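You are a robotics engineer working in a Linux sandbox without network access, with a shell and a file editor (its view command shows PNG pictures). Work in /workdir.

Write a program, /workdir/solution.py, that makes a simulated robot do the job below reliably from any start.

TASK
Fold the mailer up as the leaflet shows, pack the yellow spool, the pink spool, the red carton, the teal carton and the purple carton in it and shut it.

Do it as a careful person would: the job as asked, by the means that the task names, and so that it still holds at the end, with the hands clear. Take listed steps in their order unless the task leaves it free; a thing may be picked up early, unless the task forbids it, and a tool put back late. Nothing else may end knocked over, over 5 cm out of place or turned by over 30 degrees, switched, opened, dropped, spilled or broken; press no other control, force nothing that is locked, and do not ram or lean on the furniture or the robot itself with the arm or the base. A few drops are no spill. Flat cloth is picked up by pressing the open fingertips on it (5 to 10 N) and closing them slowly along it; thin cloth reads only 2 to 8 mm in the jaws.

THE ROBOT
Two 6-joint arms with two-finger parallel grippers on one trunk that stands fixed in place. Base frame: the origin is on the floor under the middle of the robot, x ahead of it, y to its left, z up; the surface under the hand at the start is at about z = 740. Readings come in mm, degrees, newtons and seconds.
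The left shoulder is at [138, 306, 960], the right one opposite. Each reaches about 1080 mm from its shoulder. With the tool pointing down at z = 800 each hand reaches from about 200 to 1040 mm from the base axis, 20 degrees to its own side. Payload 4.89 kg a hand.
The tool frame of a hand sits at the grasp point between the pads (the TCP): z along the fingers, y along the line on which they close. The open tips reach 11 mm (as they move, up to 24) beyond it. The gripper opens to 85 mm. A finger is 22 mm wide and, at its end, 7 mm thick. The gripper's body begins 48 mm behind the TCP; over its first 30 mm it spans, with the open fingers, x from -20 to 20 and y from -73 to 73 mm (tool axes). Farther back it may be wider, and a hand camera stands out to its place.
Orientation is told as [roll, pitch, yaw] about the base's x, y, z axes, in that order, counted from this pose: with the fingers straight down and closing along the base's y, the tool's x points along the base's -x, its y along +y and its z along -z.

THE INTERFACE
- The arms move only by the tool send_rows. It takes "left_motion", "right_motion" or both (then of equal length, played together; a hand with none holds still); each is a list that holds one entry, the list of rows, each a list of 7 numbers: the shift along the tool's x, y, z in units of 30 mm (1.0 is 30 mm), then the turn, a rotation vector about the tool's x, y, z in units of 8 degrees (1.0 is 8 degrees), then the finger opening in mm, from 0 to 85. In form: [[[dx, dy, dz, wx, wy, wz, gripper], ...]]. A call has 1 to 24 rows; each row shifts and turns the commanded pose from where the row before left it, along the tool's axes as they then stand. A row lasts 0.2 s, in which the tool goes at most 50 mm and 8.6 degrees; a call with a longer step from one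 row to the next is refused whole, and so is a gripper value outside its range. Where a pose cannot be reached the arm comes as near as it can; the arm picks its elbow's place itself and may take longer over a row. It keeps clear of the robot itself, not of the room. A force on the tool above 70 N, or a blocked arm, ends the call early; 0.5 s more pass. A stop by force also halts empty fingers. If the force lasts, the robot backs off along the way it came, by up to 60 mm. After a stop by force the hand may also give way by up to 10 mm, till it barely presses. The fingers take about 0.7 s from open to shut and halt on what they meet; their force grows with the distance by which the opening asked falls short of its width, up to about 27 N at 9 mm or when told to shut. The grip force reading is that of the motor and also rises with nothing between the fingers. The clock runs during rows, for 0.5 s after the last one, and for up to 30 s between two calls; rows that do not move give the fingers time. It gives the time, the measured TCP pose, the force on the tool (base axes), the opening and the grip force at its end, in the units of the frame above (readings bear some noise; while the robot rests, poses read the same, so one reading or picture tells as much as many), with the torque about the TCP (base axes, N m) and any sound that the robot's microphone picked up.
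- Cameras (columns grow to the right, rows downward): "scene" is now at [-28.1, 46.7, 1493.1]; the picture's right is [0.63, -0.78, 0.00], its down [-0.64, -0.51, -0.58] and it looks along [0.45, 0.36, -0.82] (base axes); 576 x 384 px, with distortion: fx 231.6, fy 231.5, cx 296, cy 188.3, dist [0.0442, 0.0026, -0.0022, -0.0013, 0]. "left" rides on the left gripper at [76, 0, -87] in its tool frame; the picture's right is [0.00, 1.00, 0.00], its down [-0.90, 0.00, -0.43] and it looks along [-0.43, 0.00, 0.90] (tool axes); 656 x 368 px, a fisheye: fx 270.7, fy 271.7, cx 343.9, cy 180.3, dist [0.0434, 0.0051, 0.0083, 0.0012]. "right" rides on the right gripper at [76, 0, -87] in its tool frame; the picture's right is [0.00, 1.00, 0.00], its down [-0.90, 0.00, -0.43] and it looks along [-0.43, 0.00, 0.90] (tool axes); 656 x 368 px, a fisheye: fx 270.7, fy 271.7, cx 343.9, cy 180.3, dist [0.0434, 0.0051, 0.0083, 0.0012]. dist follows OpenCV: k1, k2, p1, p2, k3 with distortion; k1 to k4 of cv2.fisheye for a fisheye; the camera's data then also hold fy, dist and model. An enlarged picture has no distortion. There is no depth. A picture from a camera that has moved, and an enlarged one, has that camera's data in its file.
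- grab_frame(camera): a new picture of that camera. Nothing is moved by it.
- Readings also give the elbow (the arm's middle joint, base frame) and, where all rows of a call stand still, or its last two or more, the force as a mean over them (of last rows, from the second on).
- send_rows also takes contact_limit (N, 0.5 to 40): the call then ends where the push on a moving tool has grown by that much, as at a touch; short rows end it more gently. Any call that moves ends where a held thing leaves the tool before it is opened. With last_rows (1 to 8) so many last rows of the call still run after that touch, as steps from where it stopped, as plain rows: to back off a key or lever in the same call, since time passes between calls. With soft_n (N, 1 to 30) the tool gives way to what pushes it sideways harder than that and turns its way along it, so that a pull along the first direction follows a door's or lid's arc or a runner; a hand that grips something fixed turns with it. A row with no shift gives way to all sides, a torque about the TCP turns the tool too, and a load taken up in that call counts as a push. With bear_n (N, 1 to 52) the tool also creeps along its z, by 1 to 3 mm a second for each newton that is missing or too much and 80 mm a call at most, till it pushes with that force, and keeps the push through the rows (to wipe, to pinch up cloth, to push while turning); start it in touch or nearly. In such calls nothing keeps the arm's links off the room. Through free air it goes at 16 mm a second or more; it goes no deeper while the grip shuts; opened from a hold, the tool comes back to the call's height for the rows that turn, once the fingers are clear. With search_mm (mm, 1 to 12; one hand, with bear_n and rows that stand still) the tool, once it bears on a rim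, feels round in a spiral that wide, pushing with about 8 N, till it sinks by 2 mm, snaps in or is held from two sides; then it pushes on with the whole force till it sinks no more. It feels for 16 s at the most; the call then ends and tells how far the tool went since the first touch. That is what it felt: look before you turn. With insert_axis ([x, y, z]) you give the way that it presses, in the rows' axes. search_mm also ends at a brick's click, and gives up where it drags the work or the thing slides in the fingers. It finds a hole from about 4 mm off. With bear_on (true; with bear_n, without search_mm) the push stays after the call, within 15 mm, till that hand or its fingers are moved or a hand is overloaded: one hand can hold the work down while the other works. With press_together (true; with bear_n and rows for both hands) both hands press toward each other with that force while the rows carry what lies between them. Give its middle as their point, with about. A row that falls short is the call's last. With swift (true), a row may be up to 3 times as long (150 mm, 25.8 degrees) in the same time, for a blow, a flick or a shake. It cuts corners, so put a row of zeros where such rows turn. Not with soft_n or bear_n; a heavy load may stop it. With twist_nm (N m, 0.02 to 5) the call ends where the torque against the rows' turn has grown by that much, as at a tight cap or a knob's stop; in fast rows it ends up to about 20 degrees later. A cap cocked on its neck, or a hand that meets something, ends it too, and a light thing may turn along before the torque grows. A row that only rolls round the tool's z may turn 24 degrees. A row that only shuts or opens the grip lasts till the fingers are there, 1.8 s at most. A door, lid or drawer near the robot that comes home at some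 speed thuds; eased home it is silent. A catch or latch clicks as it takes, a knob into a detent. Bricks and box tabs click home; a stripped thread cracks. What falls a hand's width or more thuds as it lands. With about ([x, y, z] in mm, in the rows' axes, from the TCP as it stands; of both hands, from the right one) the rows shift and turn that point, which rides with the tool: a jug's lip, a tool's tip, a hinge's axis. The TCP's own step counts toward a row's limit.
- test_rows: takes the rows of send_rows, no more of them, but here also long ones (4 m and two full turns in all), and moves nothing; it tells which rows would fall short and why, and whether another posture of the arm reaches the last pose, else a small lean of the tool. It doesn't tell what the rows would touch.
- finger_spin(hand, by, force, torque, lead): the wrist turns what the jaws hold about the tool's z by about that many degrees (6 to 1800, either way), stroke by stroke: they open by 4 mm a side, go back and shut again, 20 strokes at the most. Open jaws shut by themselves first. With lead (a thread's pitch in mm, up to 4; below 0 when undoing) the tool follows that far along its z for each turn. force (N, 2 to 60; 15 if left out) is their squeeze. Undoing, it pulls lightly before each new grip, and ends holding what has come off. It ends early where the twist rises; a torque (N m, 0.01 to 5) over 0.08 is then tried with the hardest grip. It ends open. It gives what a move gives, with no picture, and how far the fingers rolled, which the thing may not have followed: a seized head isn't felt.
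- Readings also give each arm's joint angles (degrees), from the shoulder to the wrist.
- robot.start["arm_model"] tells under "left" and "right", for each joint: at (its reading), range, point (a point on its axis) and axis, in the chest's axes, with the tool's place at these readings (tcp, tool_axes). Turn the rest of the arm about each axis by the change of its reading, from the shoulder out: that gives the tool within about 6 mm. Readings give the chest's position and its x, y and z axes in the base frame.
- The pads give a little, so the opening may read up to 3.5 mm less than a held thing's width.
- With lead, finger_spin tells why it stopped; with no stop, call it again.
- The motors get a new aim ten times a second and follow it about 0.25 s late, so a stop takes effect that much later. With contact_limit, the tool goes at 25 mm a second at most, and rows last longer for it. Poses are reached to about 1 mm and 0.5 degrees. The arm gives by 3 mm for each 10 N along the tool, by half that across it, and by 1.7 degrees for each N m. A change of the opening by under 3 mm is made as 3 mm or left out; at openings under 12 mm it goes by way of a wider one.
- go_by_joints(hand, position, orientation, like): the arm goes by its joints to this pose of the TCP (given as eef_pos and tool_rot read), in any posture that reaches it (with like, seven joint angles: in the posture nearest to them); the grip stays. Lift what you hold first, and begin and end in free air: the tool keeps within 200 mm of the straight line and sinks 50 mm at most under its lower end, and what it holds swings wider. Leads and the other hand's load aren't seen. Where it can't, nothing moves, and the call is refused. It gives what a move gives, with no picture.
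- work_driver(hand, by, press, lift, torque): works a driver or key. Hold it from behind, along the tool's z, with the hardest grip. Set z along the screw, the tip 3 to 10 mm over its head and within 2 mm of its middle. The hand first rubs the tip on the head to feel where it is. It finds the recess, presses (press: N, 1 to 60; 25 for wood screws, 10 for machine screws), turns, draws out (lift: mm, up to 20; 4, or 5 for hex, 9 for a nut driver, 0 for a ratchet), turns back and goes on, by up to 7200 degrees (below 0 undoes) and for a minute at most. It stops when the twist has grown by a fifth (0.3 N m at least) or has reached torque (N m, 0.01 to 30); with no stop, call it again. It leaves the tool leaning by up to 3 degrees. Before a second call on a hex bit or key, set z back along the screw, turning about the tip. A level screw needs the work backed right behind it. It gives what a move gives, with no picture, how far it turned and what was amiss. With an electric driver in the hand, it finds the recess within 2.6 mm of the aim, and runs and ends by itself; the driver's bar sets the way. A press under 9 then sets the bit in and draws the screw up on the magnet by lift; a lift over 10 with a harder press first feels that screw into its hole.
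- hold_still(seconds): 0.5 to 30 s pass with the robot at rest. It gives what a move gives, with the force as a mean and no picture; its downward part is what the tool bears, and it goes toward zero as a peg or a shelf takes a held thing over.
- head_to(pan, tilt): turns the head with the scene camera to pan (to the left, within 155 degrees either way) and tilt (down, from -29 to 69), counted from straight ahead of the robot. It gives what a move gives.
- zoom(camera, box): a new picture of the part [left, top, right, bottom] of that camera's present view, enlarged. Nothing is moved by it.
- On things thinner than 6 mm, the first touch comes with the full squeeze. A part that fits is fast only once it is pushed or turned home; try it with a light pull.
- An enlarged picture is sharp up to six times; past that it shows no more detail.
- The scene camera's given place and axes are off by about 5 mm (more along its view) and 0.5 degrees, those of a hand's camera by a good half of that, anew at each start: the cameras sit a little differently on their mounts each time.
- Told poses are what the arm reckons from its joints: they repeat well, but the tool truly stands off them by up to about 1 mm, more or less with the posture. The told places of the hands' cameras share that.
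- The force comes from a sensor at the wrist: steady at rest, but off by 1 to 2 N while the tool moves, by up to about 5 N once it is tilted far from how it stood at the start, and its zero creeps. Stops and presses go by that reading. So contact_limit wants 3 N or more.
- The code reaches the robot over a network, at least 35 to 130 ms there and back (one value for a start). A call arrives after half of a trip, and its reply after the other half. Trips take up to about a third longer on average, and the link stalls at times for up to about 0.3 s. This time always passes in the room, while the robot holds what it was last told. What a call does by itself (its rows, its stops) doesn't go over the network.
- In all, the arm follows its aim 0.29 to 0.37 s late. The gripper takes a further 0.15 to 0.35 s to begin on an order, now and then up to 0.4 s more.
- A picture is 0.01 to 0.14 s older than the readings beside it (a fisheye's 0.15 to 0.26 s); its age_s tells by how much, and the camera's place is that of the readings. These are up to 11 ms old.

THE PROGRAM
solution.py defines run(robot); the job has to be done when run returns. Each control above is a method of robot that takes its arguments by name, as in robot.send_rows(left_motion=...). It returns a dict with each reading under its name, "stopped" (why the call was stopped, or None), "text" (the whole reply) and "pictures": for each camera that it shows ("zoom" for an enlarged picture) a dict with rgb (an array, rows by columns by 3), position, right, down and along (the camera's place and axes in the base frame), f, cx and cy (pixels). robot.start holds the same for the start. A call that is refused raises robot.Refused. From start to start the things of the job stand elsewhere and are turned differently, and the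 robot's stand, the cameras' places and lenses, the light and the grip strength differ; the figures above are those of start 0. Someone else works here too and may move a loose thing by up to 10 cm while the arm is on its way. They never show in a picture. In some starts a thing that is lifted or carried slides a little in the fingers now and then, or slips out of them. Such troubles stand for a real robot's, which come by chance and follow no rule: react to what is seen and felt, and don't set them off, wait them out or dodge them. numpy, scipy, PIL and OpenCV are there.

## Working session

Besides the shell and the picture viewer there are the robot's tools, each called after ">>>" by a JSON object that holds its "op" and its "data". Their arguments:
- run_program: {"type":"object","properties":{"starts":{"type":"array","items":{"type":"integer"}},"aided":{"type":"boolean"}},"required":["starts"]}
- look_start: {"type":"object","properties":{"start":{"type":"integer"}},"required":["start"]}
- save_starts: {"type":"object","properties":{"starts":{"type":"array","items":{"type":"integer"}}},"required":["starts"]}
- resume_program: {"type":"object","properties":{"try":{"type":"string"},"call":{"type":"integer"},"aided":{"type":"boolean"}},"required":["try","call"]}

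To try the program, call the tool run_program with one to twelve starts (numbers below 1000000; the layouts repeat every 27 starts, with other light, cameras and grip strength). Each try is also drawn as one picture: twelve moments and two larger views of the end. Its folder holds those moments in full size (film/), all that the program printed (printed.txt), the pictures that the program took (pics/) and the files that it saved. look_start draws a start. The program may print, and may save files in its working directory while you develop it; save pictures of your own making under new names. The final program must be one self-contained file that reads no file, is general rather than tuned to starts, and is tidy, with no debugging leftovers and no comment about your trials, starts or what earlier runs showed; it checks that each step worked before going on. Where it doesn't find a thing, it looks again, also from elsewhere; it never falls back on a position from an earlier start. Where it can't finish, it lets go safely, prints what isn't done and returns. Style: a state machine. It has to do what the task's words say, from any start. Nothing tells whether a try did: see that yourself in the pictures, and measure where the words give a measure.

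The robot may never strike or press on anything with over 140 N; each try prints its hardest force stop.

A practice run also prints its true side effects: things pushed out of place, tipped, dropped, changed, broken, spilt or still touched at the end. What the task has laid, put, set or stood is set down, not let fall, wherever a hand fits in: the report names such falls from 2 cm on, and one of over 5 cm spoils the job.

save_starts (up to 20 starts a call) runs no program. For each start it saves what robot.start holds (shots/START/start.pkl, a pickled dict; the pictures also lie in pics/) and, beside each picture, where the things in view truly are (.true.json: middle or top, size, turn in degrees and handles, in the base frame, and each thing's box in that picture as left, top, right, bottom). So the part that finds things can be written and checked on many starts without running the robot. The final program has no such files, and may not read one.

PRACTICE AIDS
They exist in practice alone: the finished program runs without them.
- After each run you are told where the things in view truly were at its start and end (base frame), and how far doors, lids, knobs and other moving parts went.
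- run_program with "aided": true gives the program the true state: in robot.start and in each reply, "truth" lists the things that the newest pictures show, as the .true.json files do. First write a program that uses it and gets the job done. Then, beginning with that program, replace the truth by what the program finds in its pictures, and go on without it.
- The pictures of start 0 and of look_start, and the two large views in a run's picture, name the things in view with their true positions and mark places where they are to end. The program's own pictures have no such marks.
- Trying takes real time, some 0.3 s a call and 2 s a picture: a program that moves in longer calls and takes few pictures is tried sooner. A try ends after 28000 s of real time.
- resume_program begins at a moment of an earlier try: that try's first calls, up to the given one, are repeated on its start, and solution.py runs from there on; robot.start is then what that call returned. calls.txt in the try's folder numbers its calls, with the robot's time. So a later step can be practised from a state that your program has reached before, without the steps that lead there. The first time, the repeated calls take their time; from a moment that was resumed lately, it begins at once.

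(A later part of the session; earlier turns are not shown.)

```bash
cd /workdir && cat src/g_rig.py && cat src/d_fit.py
```

```text
# ---------------------------------------------------------------- moving the hands

Pose = collections.namedtuple("Pose", "tip axes opening")
LENS, GAZE = vec(76, 0, -87) - TIP, vec(-0.43, 0, 0.9)
LOAD_BALLS = np.array([(*(heading(a) * 30 + TIP - Z * 8), 10) for a in range(0, 360, 45)])


def turn_between(a, b):
    return np.degrees(Rotation.from_matrix(a.T @ b).as_rotvec())


def blend(a, b, count):
    turn = turn_between(a.axes, b.axes)
    return [Pose(a.tip + (b.tip - a.tip) * t, a.axes @ spin(turn, t), b.opening) for t in np.linspace(0, 1, count + 1)[1:]]


def rows_between(a, b, step):
    return math.ceil(max(np.linalg.norm(b.tip - a.tip) / step, np.linalg.norm(turn_between(a.axes, b.axes)) / 8, 0.5))


def row(a, b):
    shift = a.axes.T @ (b.tip - b.axes @ TIP - a.tip) + TIP
    return [float(value) for value in (*shift / 30, *turn_between(a.axes, b.axes) / 8, b.opening)]


def lean_and_camera(axes):
    lean = np.cross(Z, -axes[:, 2])
    lean *= math.degrees(math.acos(min(-axes[2, 2], 1))) / (np.linalg.norm(lean) + 1e-9)
    return lean, azimuth(spin(lean, -1) @ axes[:, 0])


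def sweep(hand, a, b, count=None):
    """Evenly spaced tips and axes from one pose to another, turning the way that the wrist allows."""
    (lean0, camera0), (lean1, camera1) = lean_and_camera(a.axes), lean_and_camera(b.axes)
    for turn in sorted(wrap(camera1 - camera0) + vec(0, 360, -360), key=abs):
        needed = max(np.linalg.norm(b.tip - a.tip) / 38, math.hypot(turn, np.linalg.norm(lean1 - lean0)) / 7.5)
        times = np.linspace(0, 1, count or int(needed) + 2)
        tips = a.tip + (b.tip - a.tip) * times[:, None]
        axes = np.array([spin(lean0 + (lean1 - lean0) * t, 1) @ tool(camera0 + turn * t) for t in times])
        if abs(np.diff(solve_arm(hand, tips - axes @ TIP, axes)[0][:, 5])).max() < 180:
            break
    return tips, axes


class Rig:
    """The robot's hands and cameras. Poses are in the base frame and refer to the tip of the shut fingers."""

    def __init__(self, robot):
        self.robot, self.readings = robot, robot.start
        self.errors = {camera: np.zeros(6) for camera in ("scene", *HANDS)}
        self.aim = {hand: self.measured(hand, float(np.clip(self.width(hand), 0, 85))) for hand in HANDS}
        self.unloaded = {hand: np.zeros(3) for hand in HANDS}
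        self.heard, self.room, self.parked, self.scene = "", None, {}, None

    def width(self, hand):
        return self.readings[f"{hand}_gripper_width"]

    def measured(self, hand, opening):
        axes = from_rpy(self.readings[f"{hand}_tool_rot"])
        return Pose(self.readings[f"{hand}_eef_pos"] + axes @ TIP, axes, opening)

    def force(self, hand):
        return self.readings[f"{hand}_ft_force"] - self.unloaded[hand]

    def tare(self, hand):
        self.unloaded[hand] = vec(*self.readings[f"{hand}_ft_force"])

    def call(self, control, **arguments):
        try:
            return getattr(self.robot, control)(**arguments)
        except self.robot.Refused as refusal:
            raise Failed(f"{control} was refused: {refusal}") from None

    def wait(self, seconds):
        self.readings = self.call("hold_still", seconds=seconds)

    def play(self, ways, step=40, pause=0, insist=0, **options):
        """Takes hands through their lists of poses together, going on after up to `insist` stops.

        Returns whether a contact limit ended the move.
        """
        tracks = {hand: [self.aim[hand]] for hand in ways}
        for leg in range(max(map(len, ways.values()))):
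            goals = {hand: way[min(leg, len(way) - 1)] for hand, way in ways.items()}
            count = max(rows_between(tracks[hand][-1], goal, step) for hand, goal in goals.items())
            for hand, goal in goals.items():
                tracks[hand] += blend(tracks[hand][-1], goal, count)
        for track in tracks.values():
            track += track[-1:] * pause
        for first in range(0, len(track) - 1, 24):
            parts = {hand: track[first:first + 25] for hand, track in tracks.items()}
            self.readings = self.call("send_rows", **options, **{
                f"{hand}_motion": [[row(a, b) for a, b in zip(part, part[1:])]] for hand, part in parts.items()})
            self.heard += str(self.readings.get("heard") or "")
            stopped, short = self.readings["stopped"], "out of reach" in self.readings["text"]
            for hand, part in parts.items():
                self.aim[hand] = self.measured(hand, part[-1].opening) if stopped or short else part[-1]
            for hand in set(HANDS) - set(parts):
                if stopped and np.linalg.norm(self.force(hand)) < 4:
                    self.aim[hand] = self.measured(hand, self.aim[hand].opening)
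            if stopped and "contact_limit" in options:
                return True
            if stopped and insist:
                done = first + max(int(re.search(r"row (\d+)|$", stopped)[1] or 0) - 2, 0)
                return self.play({hand: track[done + 1:] for hand, track in tracks.items()}, step, insist=insist - 1)
            if stopped or short:
                raise Failed(stopped or "a pose was out of reach")
        return False

    def crossing(self, hand, start, goal, count, things, loaded):
        """The lowest way from one pose to another that clears the things on the bench, its ease and the arm's spheres."""
        tips, axes = sweep(hand, start, goal, count)
        if loaded:
            tips[:-1, 2] = start.tip[2]
        opening = max(start.opening, goal.opening)
        lifts = np.arange(0, 230, 6.0)
        raised = tips + lifts[:, None, None] * Z
        ease, balls = arm_ease(self.room, hand, raised, np.broadcast_to(axes, raised.shape + (3,)), opening)
        near = balls[..., :HAND_BALLS + 5, :]
        gap = (things.query(near[..., :3], distance_upper_bound=70)[0] - near[..., 3]).min(-1)
        if loaded:
            centres = (raised - axes @ TIP)[:, :, None] + LOAD_BALLS[:, :3] @ axes.transpose(0, 2, 1)
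            gap = np.minimum(gap + 6, things.query(centres, distance_upper_bound=70)[0].min(-1) - 8)
        heights = tips[:, 2] + lifts[np.minimum(np.minimum(ease, gap), 8).argmax(0)]
        heights = np.where(heights > tips[:, 2], heights, 0)
        tips[:, 2] = np.maximum(tips[:, 2], ndimage.maximum_filter1d(heights, 3))
        tips[:, 2] = np.minimum(np.maximum.accumulate(tips[:, 2]), np.maximum.accumulate(tips[::-1, 2])[::-1])
        ease, balls = arm_ease(self.room, hand, tips, axes, opening)
        way = [Pose(tip, turn, goal.opening) for tip, turn in zip(tips, axes)]
        return [way[0]._replace(opening=start.opening)] + way[1:] + [goal], ease.min(), balls

    def rehearse(self, stages, things, loaded):
        """The ways for a list of stages, and the least room that the arms have on them."""
        poses, all_ways, worst = dict(self.aim), [], 6
        for goals in stages:
            count = max(len(sweep(hand, poses[hand], goal)[0]) for hand, goal in goals.items())
            ways, balls = {}, {hand: arm_ease(self.room, hand, *pose)[1][None] for hand, pose in poses.items()}
            for hand, goal in goals.items():
                ways[hand], ease, balls[hand] = self.crossing(hand, poses[hand], goal, count, things, loaded)
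                poses[hand], worst = goal, min(worst, ease + 6)
            gaps = ball_gap(balls["left"], balls["right"])
            worst = min(worst, gaps.min() - min(gaps[0], gaps[-1] if goals is stages[-1] else 8, 8) + 8, gaps.min() + 30)
            all_ways.append(ways)
        return worst, all_ways

    def travel(self, goals, things, loaded=False):
        """Brings hands to new poses through free air, one after the other or by way of a parking place if need be."""
        plans = [[goals]] + [[{hand: goals[hand]} for hand in order if hand in goals] for order in (HANDS, HANDS[::-1])]
        for hand in HANDS:
            if OTHER[hand] in goals:
                plans.append([{hand: self.parked[hand]}] + [{h: goals[h]} for h in (OTHER[hand], hand) if h in goals])
        best = None
        for plan in plans:
            rehearsal = self.rehearse(plan, things, loaded)
            if best is None or rehearsal[0] > best[0] + 1:
                best = rehearsal
            if best[0] >= 6:
                break
        if best[0] < -10:
            raise Failed("the arms have no room for a move")
        for ways in best[1]:
            self.play(ways, step=45, pause=2 * (ways is best[1][-1]))
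        for hand in goals:
            aim = self.aim[hand]
            actual = self.measured(hand, aim.opening)
            if np.linalg.norm(actual.tip - aim.tip) > 1.8 or np.linalg.norm(turn_between(actual.axes, aim.axes)) > 0.8:
                self.aim[hand] = actual
            self.tare(hand)

    def view(self, picture, camera):
        mount = self.aim[camera].axes if camera in HANDS else np.array(
            [picture[k] for k in ("right", "down", "along")]).T
        view = View(picture, camera, mount, self.readings, self.errors)
        if camera == "scene":
            self.scene = view
        return self.balanced(view)

    def balanced(self, view):
        points = MAP[::3, ::3][self.room.top[::3, ::3]] if self.room else MAP[::3, ::3].reshape(-1, 3)
        position, (_, _, along) = view.placement()
        middle = position + along * (position[2] - BENCH_Z) / max(-along[2], 0.5)
        view.balance(points[np.linalg.norm((points - middle)[:, :2], axis=1) < 400][None])
        return view

    def look(self, camera):
        return self.view(self.call("grab_frame", camera=camera)["pictures"][camera], camera)

    def zoom(self, points):
        """An enlarged picture from the scene camera that takes in these points."""
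        pixels, size = self.scene.project(points), self.scene.clear.shape[::-1]
        low, high = pixels.min(0) - 12, pixels.max(0) + 12
        half = max((high - low) / (3, 2)) * vec(1.5, 1)
        middle = np.clip((low + high) / 2, half, size - half)
        box = np.clip([middle - half, middle + half], 0, size).ravel()
        picture = self.call("zoom", camera="scene", box=[int(v) for v in box])["pictures"]["zoom"]
        return self.balanced(View(picture, "scene", self.scene.mount, self.readings, self.errors))

    def turn_head(self, pan, tilt):
        self.readings = self.call("head_to", pan=float(pan), tilt=float(tilt))
        return self.look("scene")

    def find_parking(self, work):
        for hand in HANDS:
            tips = grid((320, 380, 440), -SIGN[hand] * np.arange(300, 720, 40), BENCH_Z + 290).reshape(-1, 3)
            ease = arm_ease(self.room, hand, tips, np.tile(tool(180), (len(tips), 1, 1)))[0]
            away = np.minimum(np.linalg.norm(tips[:, :2] - work[:2], axis=1), 430)
            self.parked[hand] = Pose(tips[(np.minimum(ease, 30) + away / 10 - abs(tips[:, 1]) / 100).argmax()], tool(180), 0)

    def ease_alone(self, hand, tip, axes, opening=0):
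        """How comfortably an arm takes these poses while the other one is parked, and its spheres."""
        ease, balls = arm_ease(self.room, hand, tip, axes, opening)
        parked = arm_ease(self.room, OTHER[hand], *self.parked[OTHER[hand]])[1]
        return np.minimum(ease, ball_gap(balls, parked) - 12), balls

    def viewpoints(self, hand, target, count):
        """Poses from which a hand's camera looks at a point, from well different sides."""
        options = []
        for camera, lean, distance in itertools.product(range(0, 360, 20), (20, 0, -15), (310, 370, 450)):
            axes = tool(camera, lean, camera + 180)
            tip = target - axes @ (GAZE * distance + LENS)
            ease = self.ease_alone(hand, tip, axes)[0]
            detour = abs(solve_arm(hand, tip, axes)[0][5]) / 12
            if ease > 12 and tip[2] > BENCH_Z + 150:
                options.append((lean / 3 - distance / 15 - detour, camera, Pose(tip, axes, 0)))
        groups = itertools.combinations(options, min(count, len(options)))
        best = max(groups, key=lambda group: sum(option[0] for option in group)
                   + sum(min(abs(wrap(a[1] - b[1])), 140) / 3 for a, b in itertools.combinations(group, 2)))
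        return [option[2] for option in best]


class Hand:
    """One hand, moved in a frame on the bench."""

    def __init__(self, rig, name, frame):
        self.rig, self.name, self.frame = rig, name, frame

    def way(self, *stops):
        """Poses for a list of stops: a tip, or a tip (None to stay) with axes (None to keep) and an opening."""
        poses = [self.rig.aim[self.name]]
        for stop in stops:
            tip, axes, opening = (*stop, None)[:3] if isinstance(stop, tuple) else (stop, None, None)
            last = poses[-1]
            poses.append(Pose(last.tip if tip is None else self.frame.point(tip),
                              last.axes if axes is None else self.frame.tool(axes),
                              last.opening if opening is None else opening))
        return {self.name: poses[1:]}

    def go(self, *stops, **how):
        return self.rig.play(self.way(*stops), **how)

    def grip(self, opening, pause=3):
        self.go((None, None, opening), pause=pause, insist=2)
        return self.rig.width(self.name)

    def aim(self):
        return self.frame.local(self.rig.aim[self.name].tip)

    def tip(self):
        return self.frame.local(self.rig.measured(self.name, 0).tip)

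    def force(self):
        return self.rig.force(self.name) @ self.frame.axes

    def rise(self, height):
        tip = self.tip()
        self.go(tip + Z * 10, vec(*tip[:2], max(height, tip[2] + 12)), insist=1)


# ---------------------------------------------------------------- fitting the mailer to pictures

RIMS = {name: rim(name, 5) for name in PANELS}


def place_panels(pose, angles):
    frame = Frame(pose)
    return {name: (frame.axes @ turn, frame.point(shift)) for name, (turn, shift) in panel_frames(angles).items()}


def draw_panel(view, image, name, turn, shift):
    corners = np.array([(*p, 0) for p in PANELS[name][3]], float)
    outline = np.concatenate([np.linspace(a, b, 5)[:-1] for a, b in zip(corners, np.roll(corners, -1, 0))])
    for height in (0, THICK / 2, THICK):
        pixels = view.project((outline + Z * height) @ turn.T + shift)
        cv2.fillPoly(image, [np.round(pixels * 8).astype(np.int32)], 1, shift=3)


def facing_rim(view, name, turn, shift):
    """The rim of the panel's face toward the camera: flat points, pixels, outward normals, pixels per mm."""
    points, along = RIMS[name]
    upper = (view.placement()[0] - shift) @ turn[:, 2] > THICK / 2
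    points = points + Z * THICK * upper
    placed = points @ turn.T + shift
    pixels = view.project(placed)
    tangent = view.project(placed + along @ turn.T) - pixels
    normal = tangent[:, ::-1] * (1, -1) / (np.linalg.norm(tangent, axis=1, keepdims=True) + 1e-9)
    scale = view.lens["f"] / np.linalg.norm(placed - view.placement()[0], axis=1)
    return points, pixels, normal * (-1 if upper else 1), scale


def match_outline(view, pose, angles, reach):
    """Pairs points on the model's outline with the card's edge in the picture, up to reach mm away."""
    panels, colours, shape = place_panels(pose, angles), view.colours(), silhouette(view, pose, angles)
    matches, expected = [], 0
    for name, placing in panels.items():
        points, pixels, normal, scale = facing_rim(view, name, *placing)
        step = np.maximum(scale * 0.5, 0.55)[:, None]
        offsets = np.arange(-2 * reach - 5, 2 * reach + 6) * step
        line = pixels[:, None] + normal[:, None] * offsets[..., None]
        mid, near = 2 * reach + 5, min(2 * reach + 4, 9)
        usable = ((view.sample(shape, line[:, mid + near:]) < 0.1).all(1)
                  & view.seen(line[:, mid - near:mid + near + 1]).all(1))
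        expected += usable.sum()
        profile = view.sample(colours, line)
        warmth, brown = profile[..., 0] - profile[..., 2], brownness(profile)
        drop = warmth[:, 2:-6] + warmth[:, 3:-5] - warmth[:, 5:-3] - warmth[:, 6:-2]
        fair = is_card(profile[:, :-8]) & (brown[:, 8:] < 0.8 * brown[:, :-8]) & view.seen(line[:, 8:])
        rows, best = np.arange(len(points)), (drop * fair)[:, 1:-1].argmax(1) + 1
        a, b, c = (drop[rows, best + i] for i in (-1, 0, 1))
        good = usable & fair[rows, best] & (b > 0.08) & (b >= a) & (b >= c)
        offset = (best + 4 - mid + 0.5 * (a - c) / np.minimum(a - 2 * b + c, -1e-6))[:, None] * step
        if good.any():
            matches.append((view, name, points[good], (pixels + normal * offset)[good],
                            (normal / np.maximum(scale, 0.7)[:, None])[good]))
    return matches, expected


def misfit(matches, pose, angles):
    panels = place_panels(pose, angles)
    return np.concatenate([dot(view.project(points @ panels[name][0].T + panels[name][1]) - found, normal)
                           for view, name, points, found, normal in matches])


def fit_mailer(views, pose, angles, loose=(), cameras=(), reaches=(10, 4, 2)):
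    """Refines the pose, the loose creases and the errors of the named cameras.

    Returns the pose, the angles and the share of the outline in view that lies on an edge of card.
    """
    errors = views[0].errors
    values = np.concatenate([pose, [angles[name] for name in loose], *(errors[c] for c in cameras)])
    spread = np.concatenate([[30, 30, 10], [6] * len(loose), *([3, 3, 3, 0.3, 0.3, 0.3] for _ in cameras)])
    prior = np.concatenate([values[:3 + len(loose)], np.zeros(6 * len(cameras))])

    def unpack(v):
        for camera, error in zip(cameras, v[3 + len(loose):].reshape(-1, 6)):
            errors[camera] = error
        return v[:3], {**angles, **dict(zip(loose, v[3:]))}

    for reach in reaches:
        found = [match_outline(view, *unpack(values), reach) for view in views]
        matches = [m for some, _ in found for m in some]
        if sum(len(m[2]) for m in matches) < 15:
            return pose, angles, 0.0
        for _ in range(4):
            r = misfit(matches, *unpack(values))
            nudges = np.diag(spread * 0.01)
            slope = np.stack([misfit(matches, *unpack(values + n)) - r for n in nudges], 1) / (spread * 0.01)
            weight = 0.5 / (1 + (r / (0.25 * reach)) ** 2)
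            normal = slope.T @ (slope * weight[:, None]) + np.diag(spread ** -2.0)
            values = values - np.linalg.solve(normal, slope.T @ (weight * r) + (values - prior) / spread ** 2)
    pose, angles = unpack(values)
    return pose, angles, (abs(misfit(matches, pose, angles)) < 0.75 * reaches[-1]).sum() / sum(count for _, count in found)


def silhouette(view, pose, angles):
    shape = np.zeros(view.clear.shape, np.uint8)
    for name, placing in place_panels(pose, angles).items():
        draw_panel(view, shape, name, *placing)
    return shape.astype(np.float32)


def likeliest(views, pose, shapes):
    """Of several sets of crease angles, the one that covers most card and least else. The first wins a near tie."""
    scores = np.zeros(len(shapes))
    for view in views:
        votes = np.where(is_card(view.colours()), 1, -1) * view.clear
        area = (np.linalg.norm(view.placement()[0] - Frame(pose).origin) / view.lens["f"]) ** 2
        scores += [(silhouette(view, pose, angles) * votes).sum() * area for angles in shapes]
    scores[0] += 150 * len(views)
    return shapes[scores.argmax()]
```

```bash
cd /workdir && cat src/b_arm.py | head -60; sed -n 1,75p src/f_plan.py
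```

```text
# ---------------------------------------------------------------- the arms

TIP = vec(0, 0, 23.8)
HAND_BALLS = 17
JOINT_RANGE = vec([-170, 170], [-95, 112], [2, 164], [-66, 273], [-170, 170], [-175, 175])


def shoulder(hand):
    return vec(60, -420 * SIGN[hand], 960)


def tip_depth(opening):
    """How far the fingertips reach beyond the TCP."""
    return -33.1 + math.sqrt(57.2 ** 2 - (opening / 2 - 5.5) ** 2)


def dot(a, b):
    return (a * b).sum(-1)


def solve_arm(hand, tcp, axes):
    """Joint angles, spare reach and the points of the links, for any number of poses."""
    flip = vec(1, -SIGN[hand], 1)
    tcp, x, z = tcp * flip, axes[..., 0] * flip, axes[..., 2] * flip
    root, wrist3 = shoulder("left"), tcp - 242 * z
    d = wrist3 - root
    q1 = -np.arctan2(d[..., 1], d[..., 0]) - np.arcsin(np.minimum(134 / np.hypot(d[..., 0], d[..., 1]), 1))
    ahead = np.stack([np.cos(q1), -np.sin(q1), 0 * q1], -1)
    across = np.stack([np.sin(q1), np.cos(q1), 0 * q1], -1)
    link = np.cross(z, across)
    link /= np.linalg.norm(link, axis=-1, keepdims=True)
    wrist2 = wrist3 - 100 * link
    u, v = dot(wrist2 - root, ahead), wrist2[..., 2] - root[2]
    q3 = np.arccos(np.clip((u * u + v * v - 425 ** 2 - 392 ** 2) / (2 * 425 * 392), -1, 1))
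    q2 = np.arctan2(u, v) - np.arctan2(392 * np.sin(q3), 425 + 392 * np.cos(q3))
    q4 = q2 + q3 + np.pi / 2 - np.arctan2(dot(link, ahead), link[..., 2])
    q5 = np.arccos(-dot(z, across))
    q6 = np.arctan2(dot(np.cross(link, x), z), -dot(link, x))
    elbow = root + 425 * (ahead * np.sin(q2)[..., None] + Z * np.cos(q2)[..., None])
    points = (wrist3, wrist2, wrist2 + 127 * across, elbow - 7 * across, elbow - 138 * across, root - 138 * across)
    return np.degrees(np.stack([q1, q2, q3, q4, q5, q6], -1)), 817 - np.hypot(u, v), [p * flip for p in points]


def hand_balls(opening):
    """Spheres (x, y, z, radius) that fill the hand, in the tool's frame."""
    tip, knuckle = tip_depth(opening), 60 + 14 * opening / 85
    finger = [(opening / 2 + 4, tip - 11, 12), (opening / 2 + 7, tip - 32, 15),
              (knuckle * 0.4 + opening * 0.32, tip - 55, 17), (knuckle - 19, tip - 84 + opening / 4, 20),
              (20, -90, 27)]
    body = [(0, 0, -65, 24), (0, 0, -118, 42), (0, 0, -155, 42), (0, 0, -195, 42),
            (80, 0, -102, 30), (45, 0, -120, 22), (-38, 0, -105, 28)]
    return np.array([(0, s * y, z, r) for y, z, r in finger for s in (1, -1)] + body)


def arm_balls(hand, tcp, axes, opening):
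    """Joint angles, spare reach and the spheres that fill hand and arm."""
    joints, spare, (wrist3, wrist2, wrist1, elbow2, elbow1, top) = solve_arm(hand, tcp, axes)
    own = hand_balls(opening)


# ---------------------------------------------------------------- choosing where to work

HOVER = 80
UPRIGHT, SIDEWAYS, BACKWARD = tool(-90), tool(0), tool(90)
HOLD_BESIDE, HOLD_BEHIND, HOLD_BEFORE = tool(-90, 15, 180), tool(120, 28, 110), tool(-110, 25, -110)
HOLD_CORNER, STRADDLE, TUCK = tool(180, 22, 200), tool(180, 18, 180), tool(180, 30, -90)
POSTURES = {  # the left hand's and the right hand's fingertips at the outermost moments of each part of the job
    "sides": [(((-45, 0, 3), HOLD_BESIDE), (p, UPRIGHT))
              for p in ((160, 0, 0), (145, -95, 13), (145, 95, 13), (63, -95, 65), (63, 85, 65))]
    + [(((-40, 200, z), HOLD_BESIDE), (p, UPRIGHT))
       for z, p in ((100, (155, 200, 80)), (3, (155, 200, 0)), (3, (60, 200, 10)))],
    "front": [(((10, 20, 3), HOLD_BEHIND), ((25, -190, 0), SIDEWAYS)),
              (((10, 20, 3), HOLD_BEHIND), ((25, -50, 50), tool(0, 14, 0))),
              (((-60, -61, 14), STRADDLE), ((25, -50, 50), tool(0, 14, 0)))],
    "flap": [(((0, 160, 3), HOLD_BEFORE), ((0, 312, 0), SIDEWAYS))],
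    "back": [(((-93, -68, 53), HOLD_CORNER), ((40, 53, 189), tool(0, 42, -90))),
             (((-93, -68, 53), HOLD_CORNER), ((40, 252, 10), SIDEWAYS))],
    "lid": [(((-93, -68, 90), HOLD_CORNER), ((-20, 262, 55), BACKWARD)),
            (((-93, -68, 53), HOLD_CORNER), ((-20, 30, 70), BACKWARD)),
            *(((p, TUCK), ((-20, 30, 70), BACKWARD)) for p in ((-20, -62, 70), (-50, -125, 95)))],
}
FINGER_SPOTS = vec([168, 0, 0], [-168, 0, 0], [157, 200, 0], [-157, 200, 0], [25, -192, 0], [-25, -192, 0],
                   [0, 312, 0])
OUTLINE = np.concatenate([rim(name, 30)[0] for name in PANELS])
BLANK = cKDTree(card_points({})[:, :2])
WORK_AREA = cKDTree(np.concatenate([BLANK.data] + [FINGER_SPOTS[:, :2] + heading(a)[:2] * 15 for a in range(0, 360, 60)]))
MIDDLE = vec(0, 60, 0)
EASY = 18
PUSH_SPOTS = {"inner wall": (0, -149), "flap": (0, 272), "base": (0, 0), "lid": (0, 190),
              **{f"{side} {part}": (s * x, y) for side, s in SIGN.items()
                 for part, x, y in (("side", 126, 0), ("front ear", 126, -96), ("back ear", 126, 95), ("wing", 117, 200))}}


def turns_of(poses):
    return Rotation.from_euler("z", poses[:, 2:], degrees=True).as_matrix()


def to_base(poses, points):
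    """Points of the mailer's frame, in the base frame, for each of many poses."""
    return points @ turns_of(poses).transpose(0, 2, 1) + np.c_[poses[:, :2], np.full(len(poses), BENCH_Z)][:, None]


def distance_from(area, poses, points):
    """How far each point on the bench lies from an area of the mailer's frame, for each of many poses."""
    return area.query((points[:, :2] - poses[:, None, :2]) @ turns_of(poses)[:, :2, :2])[0]


def arm_ease(room, hand, tip, axes, opening=0):
    """How comfortably the arm takes these poses (about mm, below 0 if it cannot), and its spheres."""
    joints, spare, balls = arm_balls(hand, tip - axes @ TIP, axes, opening)
    return np.minimum(np.minimum(spare - 8, joint_room(joints) * 2 - 6), room.clearance(balls)), balls


def arms_apart(left, right):
    """The room between the two arms, leaving aside that between the two hands."""
    return np.minimum(ball_gap(left[..., HAND_BALLS:, :], right), ball_gap(left, right[..., HAND_BALLS:, :])) - 2


def rubbing_ease(hand, tips):
    """Near its shoulder an arm is too stiff to slide its fingertips over the bench smoothly."""
    return (np.linalg.norm((tips - shoulder(hand))[..., :2], axis=-1) - 390) / 5


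def posture_ease(room, poses, part, mirror):
    own, turns = Frame(mirror=mirror), turns_of(poses)
    eases = []
    for pair in POSTURES[part]:
        arms = []
        for hand, (tip, axes) in zip((own.left, own.right), pair):
            tips = to_base(poses, own.axes[None] @ tip)[:, 0]
            ease, balls = arm_ease(room, hand, tips, turns @ own.tool(axes))
            eases.append(ease if tip[2] else np.minimum(ease, rubbing_ease(hand, tips)))
            arms.append(balls)
```

```bash
cd /workdir && dev/lg 054 105 | awk '/## fold_front/{p=1} p' | awk '/## crease_wing/{c++} c<1' | sed -E 's/ (lbe|lfe|ls|rbe|rs)=[-0-9]+//g' | cut -c1-190
```

```text
## fold_front call 249 t 393.9 cpu 85
 250 400.7 approach:1495 l[9. 21.3 80.] F[-1.1 -0.5 -0.1] w0.0 r[25.4 -186.1 78.9] F[0.6 -0.1 -0.4] w0.0 | rfe=82 
 251 401.5 approach:1495 l[9. 21.3 80.1] F[-1. -0.7 -0.2] w0.0 r[25.5 -186.1 78.9] F[0.4 -0.1 -0.5] w0.0 | rfe=82 
 255 403.2 hold:1161 l[8.5 21. 12.2] F[0.1 0.6 0.2] w0.0 | rfe=82 
 256 405.9 hold:1162 l[8.6 21.2 6.8] F[-2. 1.5 24.2] w0.0 | rfe=82 
 260 409.2 lift_edge:1181 r[25.9 -182.6 0.1] F[1.3 -0.1 7.9] w0.0 | rfe=82 
 261 410.9 lift_edge:1185 r[25.6 -177.9 0.1] F[2.5 -11.1 9.2] w0.0 | rfe=82 
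 262 412.0 lift_edge:1185 r[25.6 -177.7 0.1] F[2.5 -12.4 9.4] w0.0 | rfe=82 
 263 414.9 lift_edge:1191 r[26.2 -158.8 35.8] F[4.2 -15.8 12.6] w0.0 | iw=38 rfe=82 wt=12 
 264 415.7 lift_edge:1193 r[26.4 -165.4 32.1] F[0.6 -4.5 2.1] w0.0 | iw=30 rfe=82 wt=10 
 265 417.6 roll_front:1240 r[26. -185.2 -0.1] F[0.3 -1.3 3.4] w0.0 | iw=15 rfe=82 
 266 421.9 roll_front:1241 r[25.8 -57.2 77.2] F[-1.5 -0.3 4.1] w0.0 | fw=89 iw=36 rfe=89 wt=11 
 267 424.4 roll_front:1244 r[25.2 -40.7 60.7] F[3.1 -4.5 27.6] w0.0 | fw=94 iw=55 rfe=123 wt=27 
 268 427.6 pinch_front:1271 l[-61.4 -61.2 75.3] F[1.1 0.5 0.3] w40.0 | fw=93 iw=60 rfe=114 wt=29 
 269 430.3 pinch_front:1273 l[-60.6 -55.6 51.7] F[3.9 6.4 18.9] w43.2 | fw=93 iw=63 rfe=112 wt=30 
 270 433.4 pinch_front:1274 l[-61.1 -59.7 23.2] F[0.7 -2.2 6.] w40.7 | fw=90 iw=76 rfe=91 wt=26 stopped in row 8 (left hand): the held thing left the tool; the comman 
 271 434.6 pinch_front:1274 l[-60.3 -59.9 20.7] F[-0.5 -2.2 12.6] w37.4 | fw=89 iw=79 rfe=90 wt=27 
 272 435.7 pinch_front:1275 r[24.4 -66.4 68.6] F[-0.4 1.2 0.3] w0.0 | fw=89 iw=79 rfe=90 wt=27 
 273 437.4 pinch_front:1276 l[-59.9 -63.5 17.4] F[2.7 3.5 18.4] w38.5 | fw=85 iw=81 rfe=89 wt=32 
 274 439.1 pinch_front:1277 l[-60. -63.8 17.4] F[2.8 3.1 18.7] w38.2 | fw=84 iw=82 rfe=89 wt=32 
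 277 444.4 pinch_front:1279 r[25.2 -64.4 69.2] F[-0.3 1.4 0.1] w36.0 | fw=84 iw=82 rfe=89 wt=32 
 278 447.2 pinch_front:1280 r[25.5 -68. 10.3] F[0.7 0.6 3.3] w22.3 | fw=90 iw=122 rfe=90 wt=39 
 279 449.8 pinch_front:1281 r[25.1 -68.9 10.3] F[0.6 -1.8 0.6] w9.7 | fw=91 iw=122 rfe=90 wt=58 
 282 456.0 pinch_front:1283 r[24.9 -68. 10.4] F[-0.7 1.7 0.9] w36.7 | fw=88 iw=102 rfe=90 wt=56 
 283 459.0 pinch_front:1284 r[24.5 -66.8 68.7] F[-0.4 1.3 -0.1] w0.0 | fw=88 iw=95 rfe=90 wt=53 
 284 459.9 press_tabs:1291 r[25.3 -66.2 57.7] F[-0.9 1.1 0.5] w0.0 | fw=88 iw=95 rfe=90 wt=53 
 285 461.8 press_tabs:1293 l[-60.4 -65.6 13.] F[1.4 -2.2 12.5] w39.6 r[24.3 -65.6 55.6] F[0.8 1. 11.8] w0.0 | fw=89 iw=92 rfe=90 wt=55 
 286 463.2 press_tabs:1293 l[-60. -65.6 12.4] F[1.4 -1.3 10.9] w40.0 r[24.3 -65.3 54.8] F[0.5 1.4 17.3] w0.0 | fw=89 iw=89 rfe=90 wt=59 
 287 464.7 press_tabs:1293 l[-60.2 -65.6 11.4] F[1.2 -0.8 8.1] w40.0 r[24.4 -64.5 53.4] F[0.6 1.7 19.8] w0.0 | fw=89 iw=85 rfe=90 wt=68 
 288 466.2 press_tabs:1293 l[-60.2 -66.4 11.1] F[0.8 -3.6 8.2] w40.3 r[24.7 -63.7 48.6] F[1.2 5.7 15.3] w0.0 | fw=88 iw=79 rfe=89 wt=76 
 289 467.7 press_tabs:1293 l[-60.3 -66.3 11.] F[0.7 -2.6 7.6] w40.3 r[24.6 -63.5 48.3] F[3.5 3.6 21.6] w0.0 | fw=88 iw=77 rfe=89 wt=78 
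 290 469.1 press_tabs:1293 l[-60.3 -66.1 10.9] F[0.4 -1.6 7.3] w40.3 r[24.9 -63.1 47.4] F[3.7 5. 25.5] w0.0 | fw=88 iw=70 rfe=90 wt=87 
 291 470.6 press_tabs:1293 l[-60.4 -66.1 10.8] F[-0.1 -1.2 6.9] w40.0 r[24.8 -62.6 46.6] F[3.8 4. 30.8] w0.0 | fw=89 iw=67 rfe=90 wt=93 
 292 477.3 press_tabs:1296 l[-60.8 -66.5 11.] F[-1.5 0.3 -0.3] w40.0 | fw=89 iw=65 rfe=90 wt=94 
 293 478.6 press_tabs:1298 r[24.5 -62.9 46.5] F[0.5 -0.7 9.8] w0.0 | fw=89 iw=65 rfe=90 wt=94 
 294 485.8 press_tabs:1299 l[-60.7 -66.4 11.] F[-0.7 -0.6 0.3] w40.0 | fw=89 iw=65 rfe=90 wt=94 
 295 487.7 press_tabs:1300 r[24.5 -62.7 46.4] F[2.6 -3.4 24.2] w0.0 | fw=89 iw=65 rfe=90 wt=95 
 296 490.0 press_tabs:1301 l[-61.6 -64.1 13.] F[-2.1 7.3 4.6] w46.4 | fw=89 iw=64 rfe=90 wt=95 
 297 491.5 rise:1129 l[-61.5 -64. 64.4] F[1.1 0.1 0.2] w40.3 | fw=86 iw=68 rfe=89 wt=73 stopped in row 3 (left hand): the held thing left the tool; the comman 
 298 492.5 rise:1129 l[-61.4 -63.8 90.] F[1. 0.2 0.3] w40.3 | fw=86 iw=69 rfe=89 wt=70 
 299 493.6 rise:1129 r[24.6 -63.1 78.8] F[-0.5 0.9 -0.5] w0.0 | fw=54 iw=66 rfe=87 wt=53 
!! FAILED fold_front the tabs do not click home
 300 496.1 let_go:1479 l[-61.5 -64. 99.7] F[1. 0.2 0.2] w62.3 | fw=54 iw=66 rfe=87 wt=53 
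 301 498.4 let_go:1479 r[24.9 -63.3 100.1] F[-0.6 1. 0.1] w0.0 | fw=54 iw=66 rfe=87 wt=53 
## arrange call 301 t 498.4 cpu 86
## fold_front call 307 t 498.4 cpu 87
 308 503.3 approach:1495 l[9.3 20.3 79.8] F[-0. 0.1 0.1] w0.0 r[24.7 -186. 79.9] F[0.3 0. 0.2] w0.0 | fw=54 iw=66 rfe=87 wt=53 
 312 505.1 hold:1161 l[9.1 19.8 12.8] F[0.2 0.5 0.1] w0.0 | fw=54 iw=66 rfe=87 wt=53 
 313 507.7 hold:1162 l[9.5 19.8 7.] F[-2.5 -0.7 24.] w0.0 | fw=54 iw=66 rfe=87 wt=53 
 317 509.5 stand_front:1255 r[24.8 -140.6 18.2] F[-0.5 -0.1 0.4] w0.0 | fw=54 iw=66 rfe=87 wt=53 
 318 512.3 stand_front:1256 r[24.6 -82. 44.4] F[-1.5 -10.5 0.8] w0.0 | fw=91 iw=65 rfe=96 wt=52 
 319 514.6 stand_front:1258 r[24.9 -72.6 51.7] F[-0.9 -12.3 2.2] w0.0 | fw=91 iw=65 rfe=97 wt=52 
!! FAILED fold_front the front wall is not under the finger
 320 517.5 let_go:1479 l[9.5 17.9 89.2] F[0.5 0.7 -0.1] w0.0 | fw=53 iw=63 rfe=87 wt=51 
 321 520.0 let_go:1479 r[24.8 -68. 99.8] F[-0.5 0.5 -0.7] w0.0 | fw=53 iw=63 rfe=87 wt=51 
## arrange call 321 t 520.0 cpu 89
 332 527.8 park:1468 l[-210.7 -375.5 276.9] F[1.1 0.8 -0.8] w0.0 r[393.8 -127.1 281.5] F[-0.3 -0.2 0.] w0.0 | rfe=87 
 333 529.2 park:1468 l[-220.7 -392.3 285.] F[0.8 0.6 -0.9] w0.0 r[409.2 -129.6 288.7] F[-0.3 -0.2 0.2] w0.0 | rfe=87 
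## slide call 335 t 529.2 cpu 91
 336 535.4 slide:1756 l[-1. -0.1 79.2] F[0. -0.1 0.1] w0.0 r[0. 271.9 80.2] F[0. -0.3 0.3] w0.0 | fw=53 iw=63 rfe=87 wt=51 
 340 537.6 slide:1760 l[-0.5 0.2 11.3] F[0.2 0.2 -0.1] w0.0 r[-0.3 272. 12.2] F[-0. 0.1 -0.3] w0.0 | fw=53 iw=63 wt=51 
 344 540.4 slide:1764 l[-0.9 -0. 2.1] F[-0.7 -1.4 6.6] w0.0 r[-0.7 272.2 2.6] F[1.2 -1. 5.2] w0.0 | fw=53 iw=63 wt=51 
 345 541.9 slide:1766 l[7.2 -22.4 2.2] F[-1.1 2.5 7.6] w0.0 r[8.3 249.3 2.8] F[0.1 2.1 4.8] w0.0 | fw=53 iw=63 rfe=87 wt=51 
 346 543.7 slide:1768 l[-0.7 -0.2 109.4] F[0.2 0.2 -0.5] w0.0 r[0. 272.5 109.8] F[-0.1 0.1 -0.2] w0.0 | fw=53 iw=63 rfe=87 wt=51 
## arrange call 349 t 543.7 cpu 93
```

```bash
cd /workdir && dev/lg 054 105 | awk '$1>=263 && $1<=299' | sed -E 's/ (lbe|rbe|rs)=[-0-9]+//g' | awk -F'|' '{print substr($1,1,30) $2}' | cut -c1-120 | head -24; grep -E '^ +(26[3-9]|27[0-9]) ' runs/054_start105/log.txt | grep -o 'lfe=[0-9]*' | tr '\n' ' '; sed -n '270,280p' runs/054_start105/calls.txt | cut -c1-200; ls runs/054_start105/pics | awk -F_ '$1>=264 && $1<=310' | grep png | tr '\n' ' '; for s in 2 26 15 103 110 113 117; do echo "== $s"; dev/lg 054 $s | grep -E 'lift_edge:1191|roll_front:12(40|44)|pinch_front:127[347]' | awk '/roll_front/{p=1} p||/iw=/' | head -6 | sed -E 's/ (lbe|ls|rbe|rs)=[-0-9]+//g' | cut -c1-130; done
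```

```text
 263 414.9 lift_edge:1191 r[26 iw=38 ls=77 rfe=82 wt=12 
 264 415.7 lift_edge:1193 r[26 iw=30 ls=77 rfe=82 wt=10 
 265 417.6 roll_front:1240 r[2 iw=15 ls=77 rfe=82 
 266 421.9 roll_front:1241 r[2 fw=89 iw=36 ls=77 rfe=89 wt=11 
 267 424.4 roll_front:1244 r[2 fw=94 iw=55 ls=78 rfe=123 wt=27 
 268 427.6 pinch_front:1271 l[ fw=93 iw=60 lfe=109 ls=80 rfe=114 wt=29 
 269 430.3 pinch_front:1273 l[ fw=93 iw=63 lfe=109 ls=81 rfe=112 wt=30 
 270 433.4 pinch_front:1274 l[ fw=90 iw=76 lfe=91 ls=83 rfe=91 wt=26 stopped in row 8 (left hand): the held thing left t
 271 434.6 pinch_front:1274 l[ fw=89 iw=79 lfe=90 ls=83 rfe=90 wt=27 
 272 435.7 pinch_front:1275 r[ fw=89 iw=79 lfe=90 ls=83 rfe=90 wt=27 
 273 437.4 pinch_front:1276 l[ fw=85 iw=81 lfe=89 ls=83 rfe=89 wt=32 
 274 439.1 pinch_front:1277 l[ fw=84 iw=82 lfe=89 ls=83 rfe=89 wt=32 
 277 444.4 pinch_front:1279 r[ fw=84 iw=82 lfe=89 ls=83 rfe=89 wt=32 
 278 447.2 pinch_front:1280 r[ fw=90 iw=122 lfe=90 ls=87 rfe=90 wt=39 
 279 449.8 pinch_front:1281 r[ fw=91 iw=122 lfe=90 ls=88 rfe=90 wt=58 
 282 456.0 pinch_front:1283 r[ fw=88 iw=102 lfe=90 ls=88 rfe=90 wt=56 
 283 459.0 pinch_front:1284 r[ fw=88 iw=95 lfe=89 ls=87 rfe=90 wt=53 
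 284 459.9 press_tabs:1291 r[2 fw=88 iw=95 lfe=89 ls=87 rfe=90 wt=53 
 285 461.8 press_tabs:1293 l[- fw=89 iw=92 lfe=90 ls=87 rfe=90 wt=55 
 286 463.2 press_tabs:1293 l[- fw=89 iw=89 lfe=90 ls=87 rfe=90 wt=59 
 287 464.7 press_tabs:1293 l[- fw=89 iw=85 lfe=90 ls=88 rfe=90 wt=68 
 288 466.2 press_tabs:1293 l[- fw=88 iw=79 lfe=89 ls=88 rfe=89 wt=76 
 289 467.7 press_tabs:1293 l[- fw=88 iw=77 lfe=89 ls=88 rfe=89 wt=78 
 290 469.1 press_tabs:1293 l[- fw=88 iw=70 lfe=90 ls=89 rfe=90 wt=87 
lfe=109 lfe=109 lfe=91 lfe=90 lfe=90 lfe=89 lfe=89 lfe=89 lfe=90 lfe=90 270 433.4 s send_rows
271 434.6 s send_rows
272 435.7 s send_rows
273 437.4 s send_rows
274 439.1 s send_rows
275 441.1 s hold_still
276 443.2 s hold_still
277 444.4 s send_rows
278 447.2 s send_rows
279 449.8 s send_rows
280 451.9 s hold_still
264_left.png 265_right.png 276_zoom.png 277_left.png 278_right.png 279_zoom.png 280_left.png 281_right.png 284_zoom.png 285_left.png 286_right.png 289_zoom.png 290_left.png 291_right.png == 2
 201 330.9 lift_edge:1191 r[25.6 -159.2 35.1] F[1.2 -15.3 10.5] w0.0 | iw=32 rfe=82 wt=16 
 203 333.8 roll_front:1240 r[25.2 -184.5 0.1] F[-0.1 -0.4 0.9] w0.0 | iw=12 rfe=82 wt=3 
 205 340.6 roll_front:1244 r[25.1 -39.6 57.9] F[2.3 -3. 20.5] w0.0 | fw=93 iw=52 rfe=108 wt=36 
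 207 346.1 pinch_front:1273 l[-60. -55.9 51.3] F[1.9 5.4 17.3] w42.4 | fw=92 iw=61 lfe=106 rfe=108 wt=35 
 208 348.8 pinch_front:1274 l[-60.4 -60.5 19.] F[0.4 -1. 2.] w25.6 | fw=89 iw=118 lfe=90 rfe=90 wt=36 stopped in row 8 (left hand)
 209 349.9 pinch_front:1274 l[-60.5 -60.5 19.] F[0.7 -1.3 2.1] w26.0 | fw=89 iw=118 lfe=90 rfe=90 wt=36 
== 26
 234 382.2 lift_edge:1191 l[-25.3 -157.2 35.5] F[-1.1 -14.6 7.9] w0.0 | iw=28 lfe=81 wt=19 
 236 385.0 roll_front:1240 l[-24.3 -184.8 1.3] F[0. -0.9 0.3] w0.0 | iw=10 lfe=81 wt=5 
 238 391.8 roll_front:1244 l[-24.4 -38.4 54.5] F[-0.4 0.3 6.2] w0.0 | fw=85 iw=37 lfe=90 wt=63 
 240 397.2 pinch_front:1273 r[59.8 -60.6 44.1] F[-1. -0.5 6.7] w40.0 | fw=86 iw=36 lfe=90 rfe=90 wt=79 
 241 399.5 pinch_front:1274 r[59.1 -60.2 19.8] F[-0.4 0.4 6.9] w25.2 | fw=89 iw=56 lfe=90 rfe=90 wt=97 
 244 404.8 pinch_front:1277 r[59.3 -68.4 13.2] F[-0.9 -2.4 8.1] w10.3 | fw=90 iw=109 lfe=90 rfe=90 wt=70 
== 15
 233 417.4 lift_edge:1191 r[25. -158.3 38.3] F[0.2 -14.8 11.7] w0.0 | iw=40 rfe=84 wt=14 
 235 420.6 roll_front:1240 r[24.5 -185.5 0.8] F[-0.4 -0.6 1.1] w0.0 | iw=16 rfe=84 wt=2 
 237 427.7 roll_front:1244 r[25.6 -39.9 58.] F[-0.6 -4. 18.6] w0.0 | fw=93 iw=47 rfe=112 wt=41 
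 239 433.3 pinch_front:1273 l[-59. -57.3 51.6] F[-3.1 8.3 21.] w42.2 | fw=92 iw=48 lfe=116 rfe=112 wt=46 
 240 435.5 pinch_front:1274 l[-59.2 -57.5 53.5] F[-4.7 -3.2 13.9] w26.7 | fw=92 iw=62 lfe=115 rfe=110 wt=38 stopped in row 8 (left
 241 438.0 pinch_front:1274 l[-56.9 -56.3 47.9] F[-2. 0.9 3.3] w25.7 | fw=89 iw=82 lfe=90 rfe=90 wt=42 stopped in row 10 (left han
== 103
 275 453.7 lift_edge:1191 r[26.1 -159.3 34.8] F[3.1 -17.3 10.7] w0.0 | iw=33 lfe=82 rfe=83 wt=14 
 277 456.8 roll_front:1240 r[25.6 -185.4 0.4] F[-0.3 -0.4 1.8] w0.0 | iw=13 lfe=82 rfe=83 wt=2 
 279 464.0 roll_front:1244 r[25.7 -39.5 56.8] F[2.2 -2.6 16.] w0.0 | fw=92 iw=57 lfe=103 rfe=101 wt=36 
 281 469.6 pinch_front:1273 l[-59.6 -58.9 44.3] F[1.3 2. 5.8] w40.8 | fw=91 iw=76 lfe=94 rfe=94 wt=40 
 282 472.3 pinch_front:1274 l[-58.8 -57.4 30.8] F[4.6 0.2 35.6] w32.4 | fw=89 iw=108 lfe=90 rfe=90 wt=44 
 286 479.7 pinch_front:1277 l[-59.7 -68.4 11.2] F[0.4 1.1 0.1] w9.3 | fw=91 iw=122 lfe=90 rfe=90 wt=58 
== 110
 220 357.9 lift_edge:1191 r[24.4 -158.6 35.5] F[1.2 -15.2 9.7] w0.0 | iw=29 rfe=83 wt=20 
 222 360.9 roll_front:1240 r[23.9 -185. -0.5] F[0.2 -0.3 1.8] w0.0 | iw=11 rfe=83 wt=6 
 224 367.8 roll_front:1244 r[24.2 -39.5 57.] F[1. -4.2 18.9] w0.0 | fw=92 iw=43 rfe=106 wt=45 
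 226 374.1 pinch_front:1273 l[-59.4 -58.1 49.6] F[-1.5 6.2 16.5] w43.5 | fw=92 iw=54 lfe=107 rfe=105 wt=45 
 227 377.0 pinch_front:1274 l[-60. -60.7 19.9] F[0. -0.6 0.3] w27.2 | fw=89 iw=54 lfe=90 rfe=90 wt=96 stopped in row 8 (left hand)
 228 378.2 pinch_front:1274 l[-60. -60.8 19.6] F[-0.7 -1.3 4.] w27.5 | fw=89 iw=54 lfe=90 rfe=90 wt=96 
== 113
 233 406.1 lift_edge:1191 r[24.7 -159.4 36.8] F[3.4 -14.3 10.3] w0.0 | iw=34 rfe=83 wt=17 
 235 408.9 roll_front:1240 r[24.4 -186.2 0.6] F[0.5 -0.2 0.2] w0.0 | iw=13 rfe=83 wt=4 
 237 415.8 roll_front:1244 r[23.8 -40.1 56.6] F[3.8 -2.4 15.8] w0.0 | fw=92 iw=45 rfe=103 wt=46 
 239 421.2 pinch_front:1273 l[-60.5 -60.1 45.1] F[2.8 2.4 4.3] w40.7 | fw=90 iw=65 lfe=94 rfe=94 wt=49 
 240 423.6 pinch_front:1274 l[-60.8 -61.1 19.7] F[1.6 0.8 3.5] w25.5 | fw=89 iw=73 lfe=91 rfe=91 wt=81 
 243 429.0 pinch_front:1277 l[-60.9 -67.9 11.9] F[1.8 1.5 2.2] w9.1 | fw=90 iw=109 lfe=90 rfe=90 wt=71 
== 117
 194 338.5 lift_edge:1191 r[26.7 -159.7 34.6] F[1. -16.5 9.7] w0.0 | iw=29 rfe=82 wt=17 
 196 341.4 roll_front:1240 r[25.7 -185.7 0.8] F[-0.4 -0.1 0.] w0.0 | iw=10 rfe=82 wt=3 
 198 348.3 roll_front:1244 r[25.7 -40.1 52.9] F[-0.6 1.3 5.7] w0.0 | fw=87 iw=89 rfe=89 wt=20 
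 200 353.8 pinch_front:1273 l[-59.1 -60.7 44.3] F[-0.9 0.4 3.2] w39.9 | fw=89 iw=100 lfe=90 rfe=90 wt=18 
 201 356.8 pinch_front:1274 l[-59. -58.5 30.5] F[-1. 1.8 24.5] w27.1 | fw=91 iw=110 lfe=91 rfe=91 wt=31 
 204 364.3 pinch_front:1277 l[-59.2 -68.3 11.2] F[-0.9 0.7 -0.6] w9.6 | fw=91 iw=121 lfe=90 rfe=90 wt=58 
```

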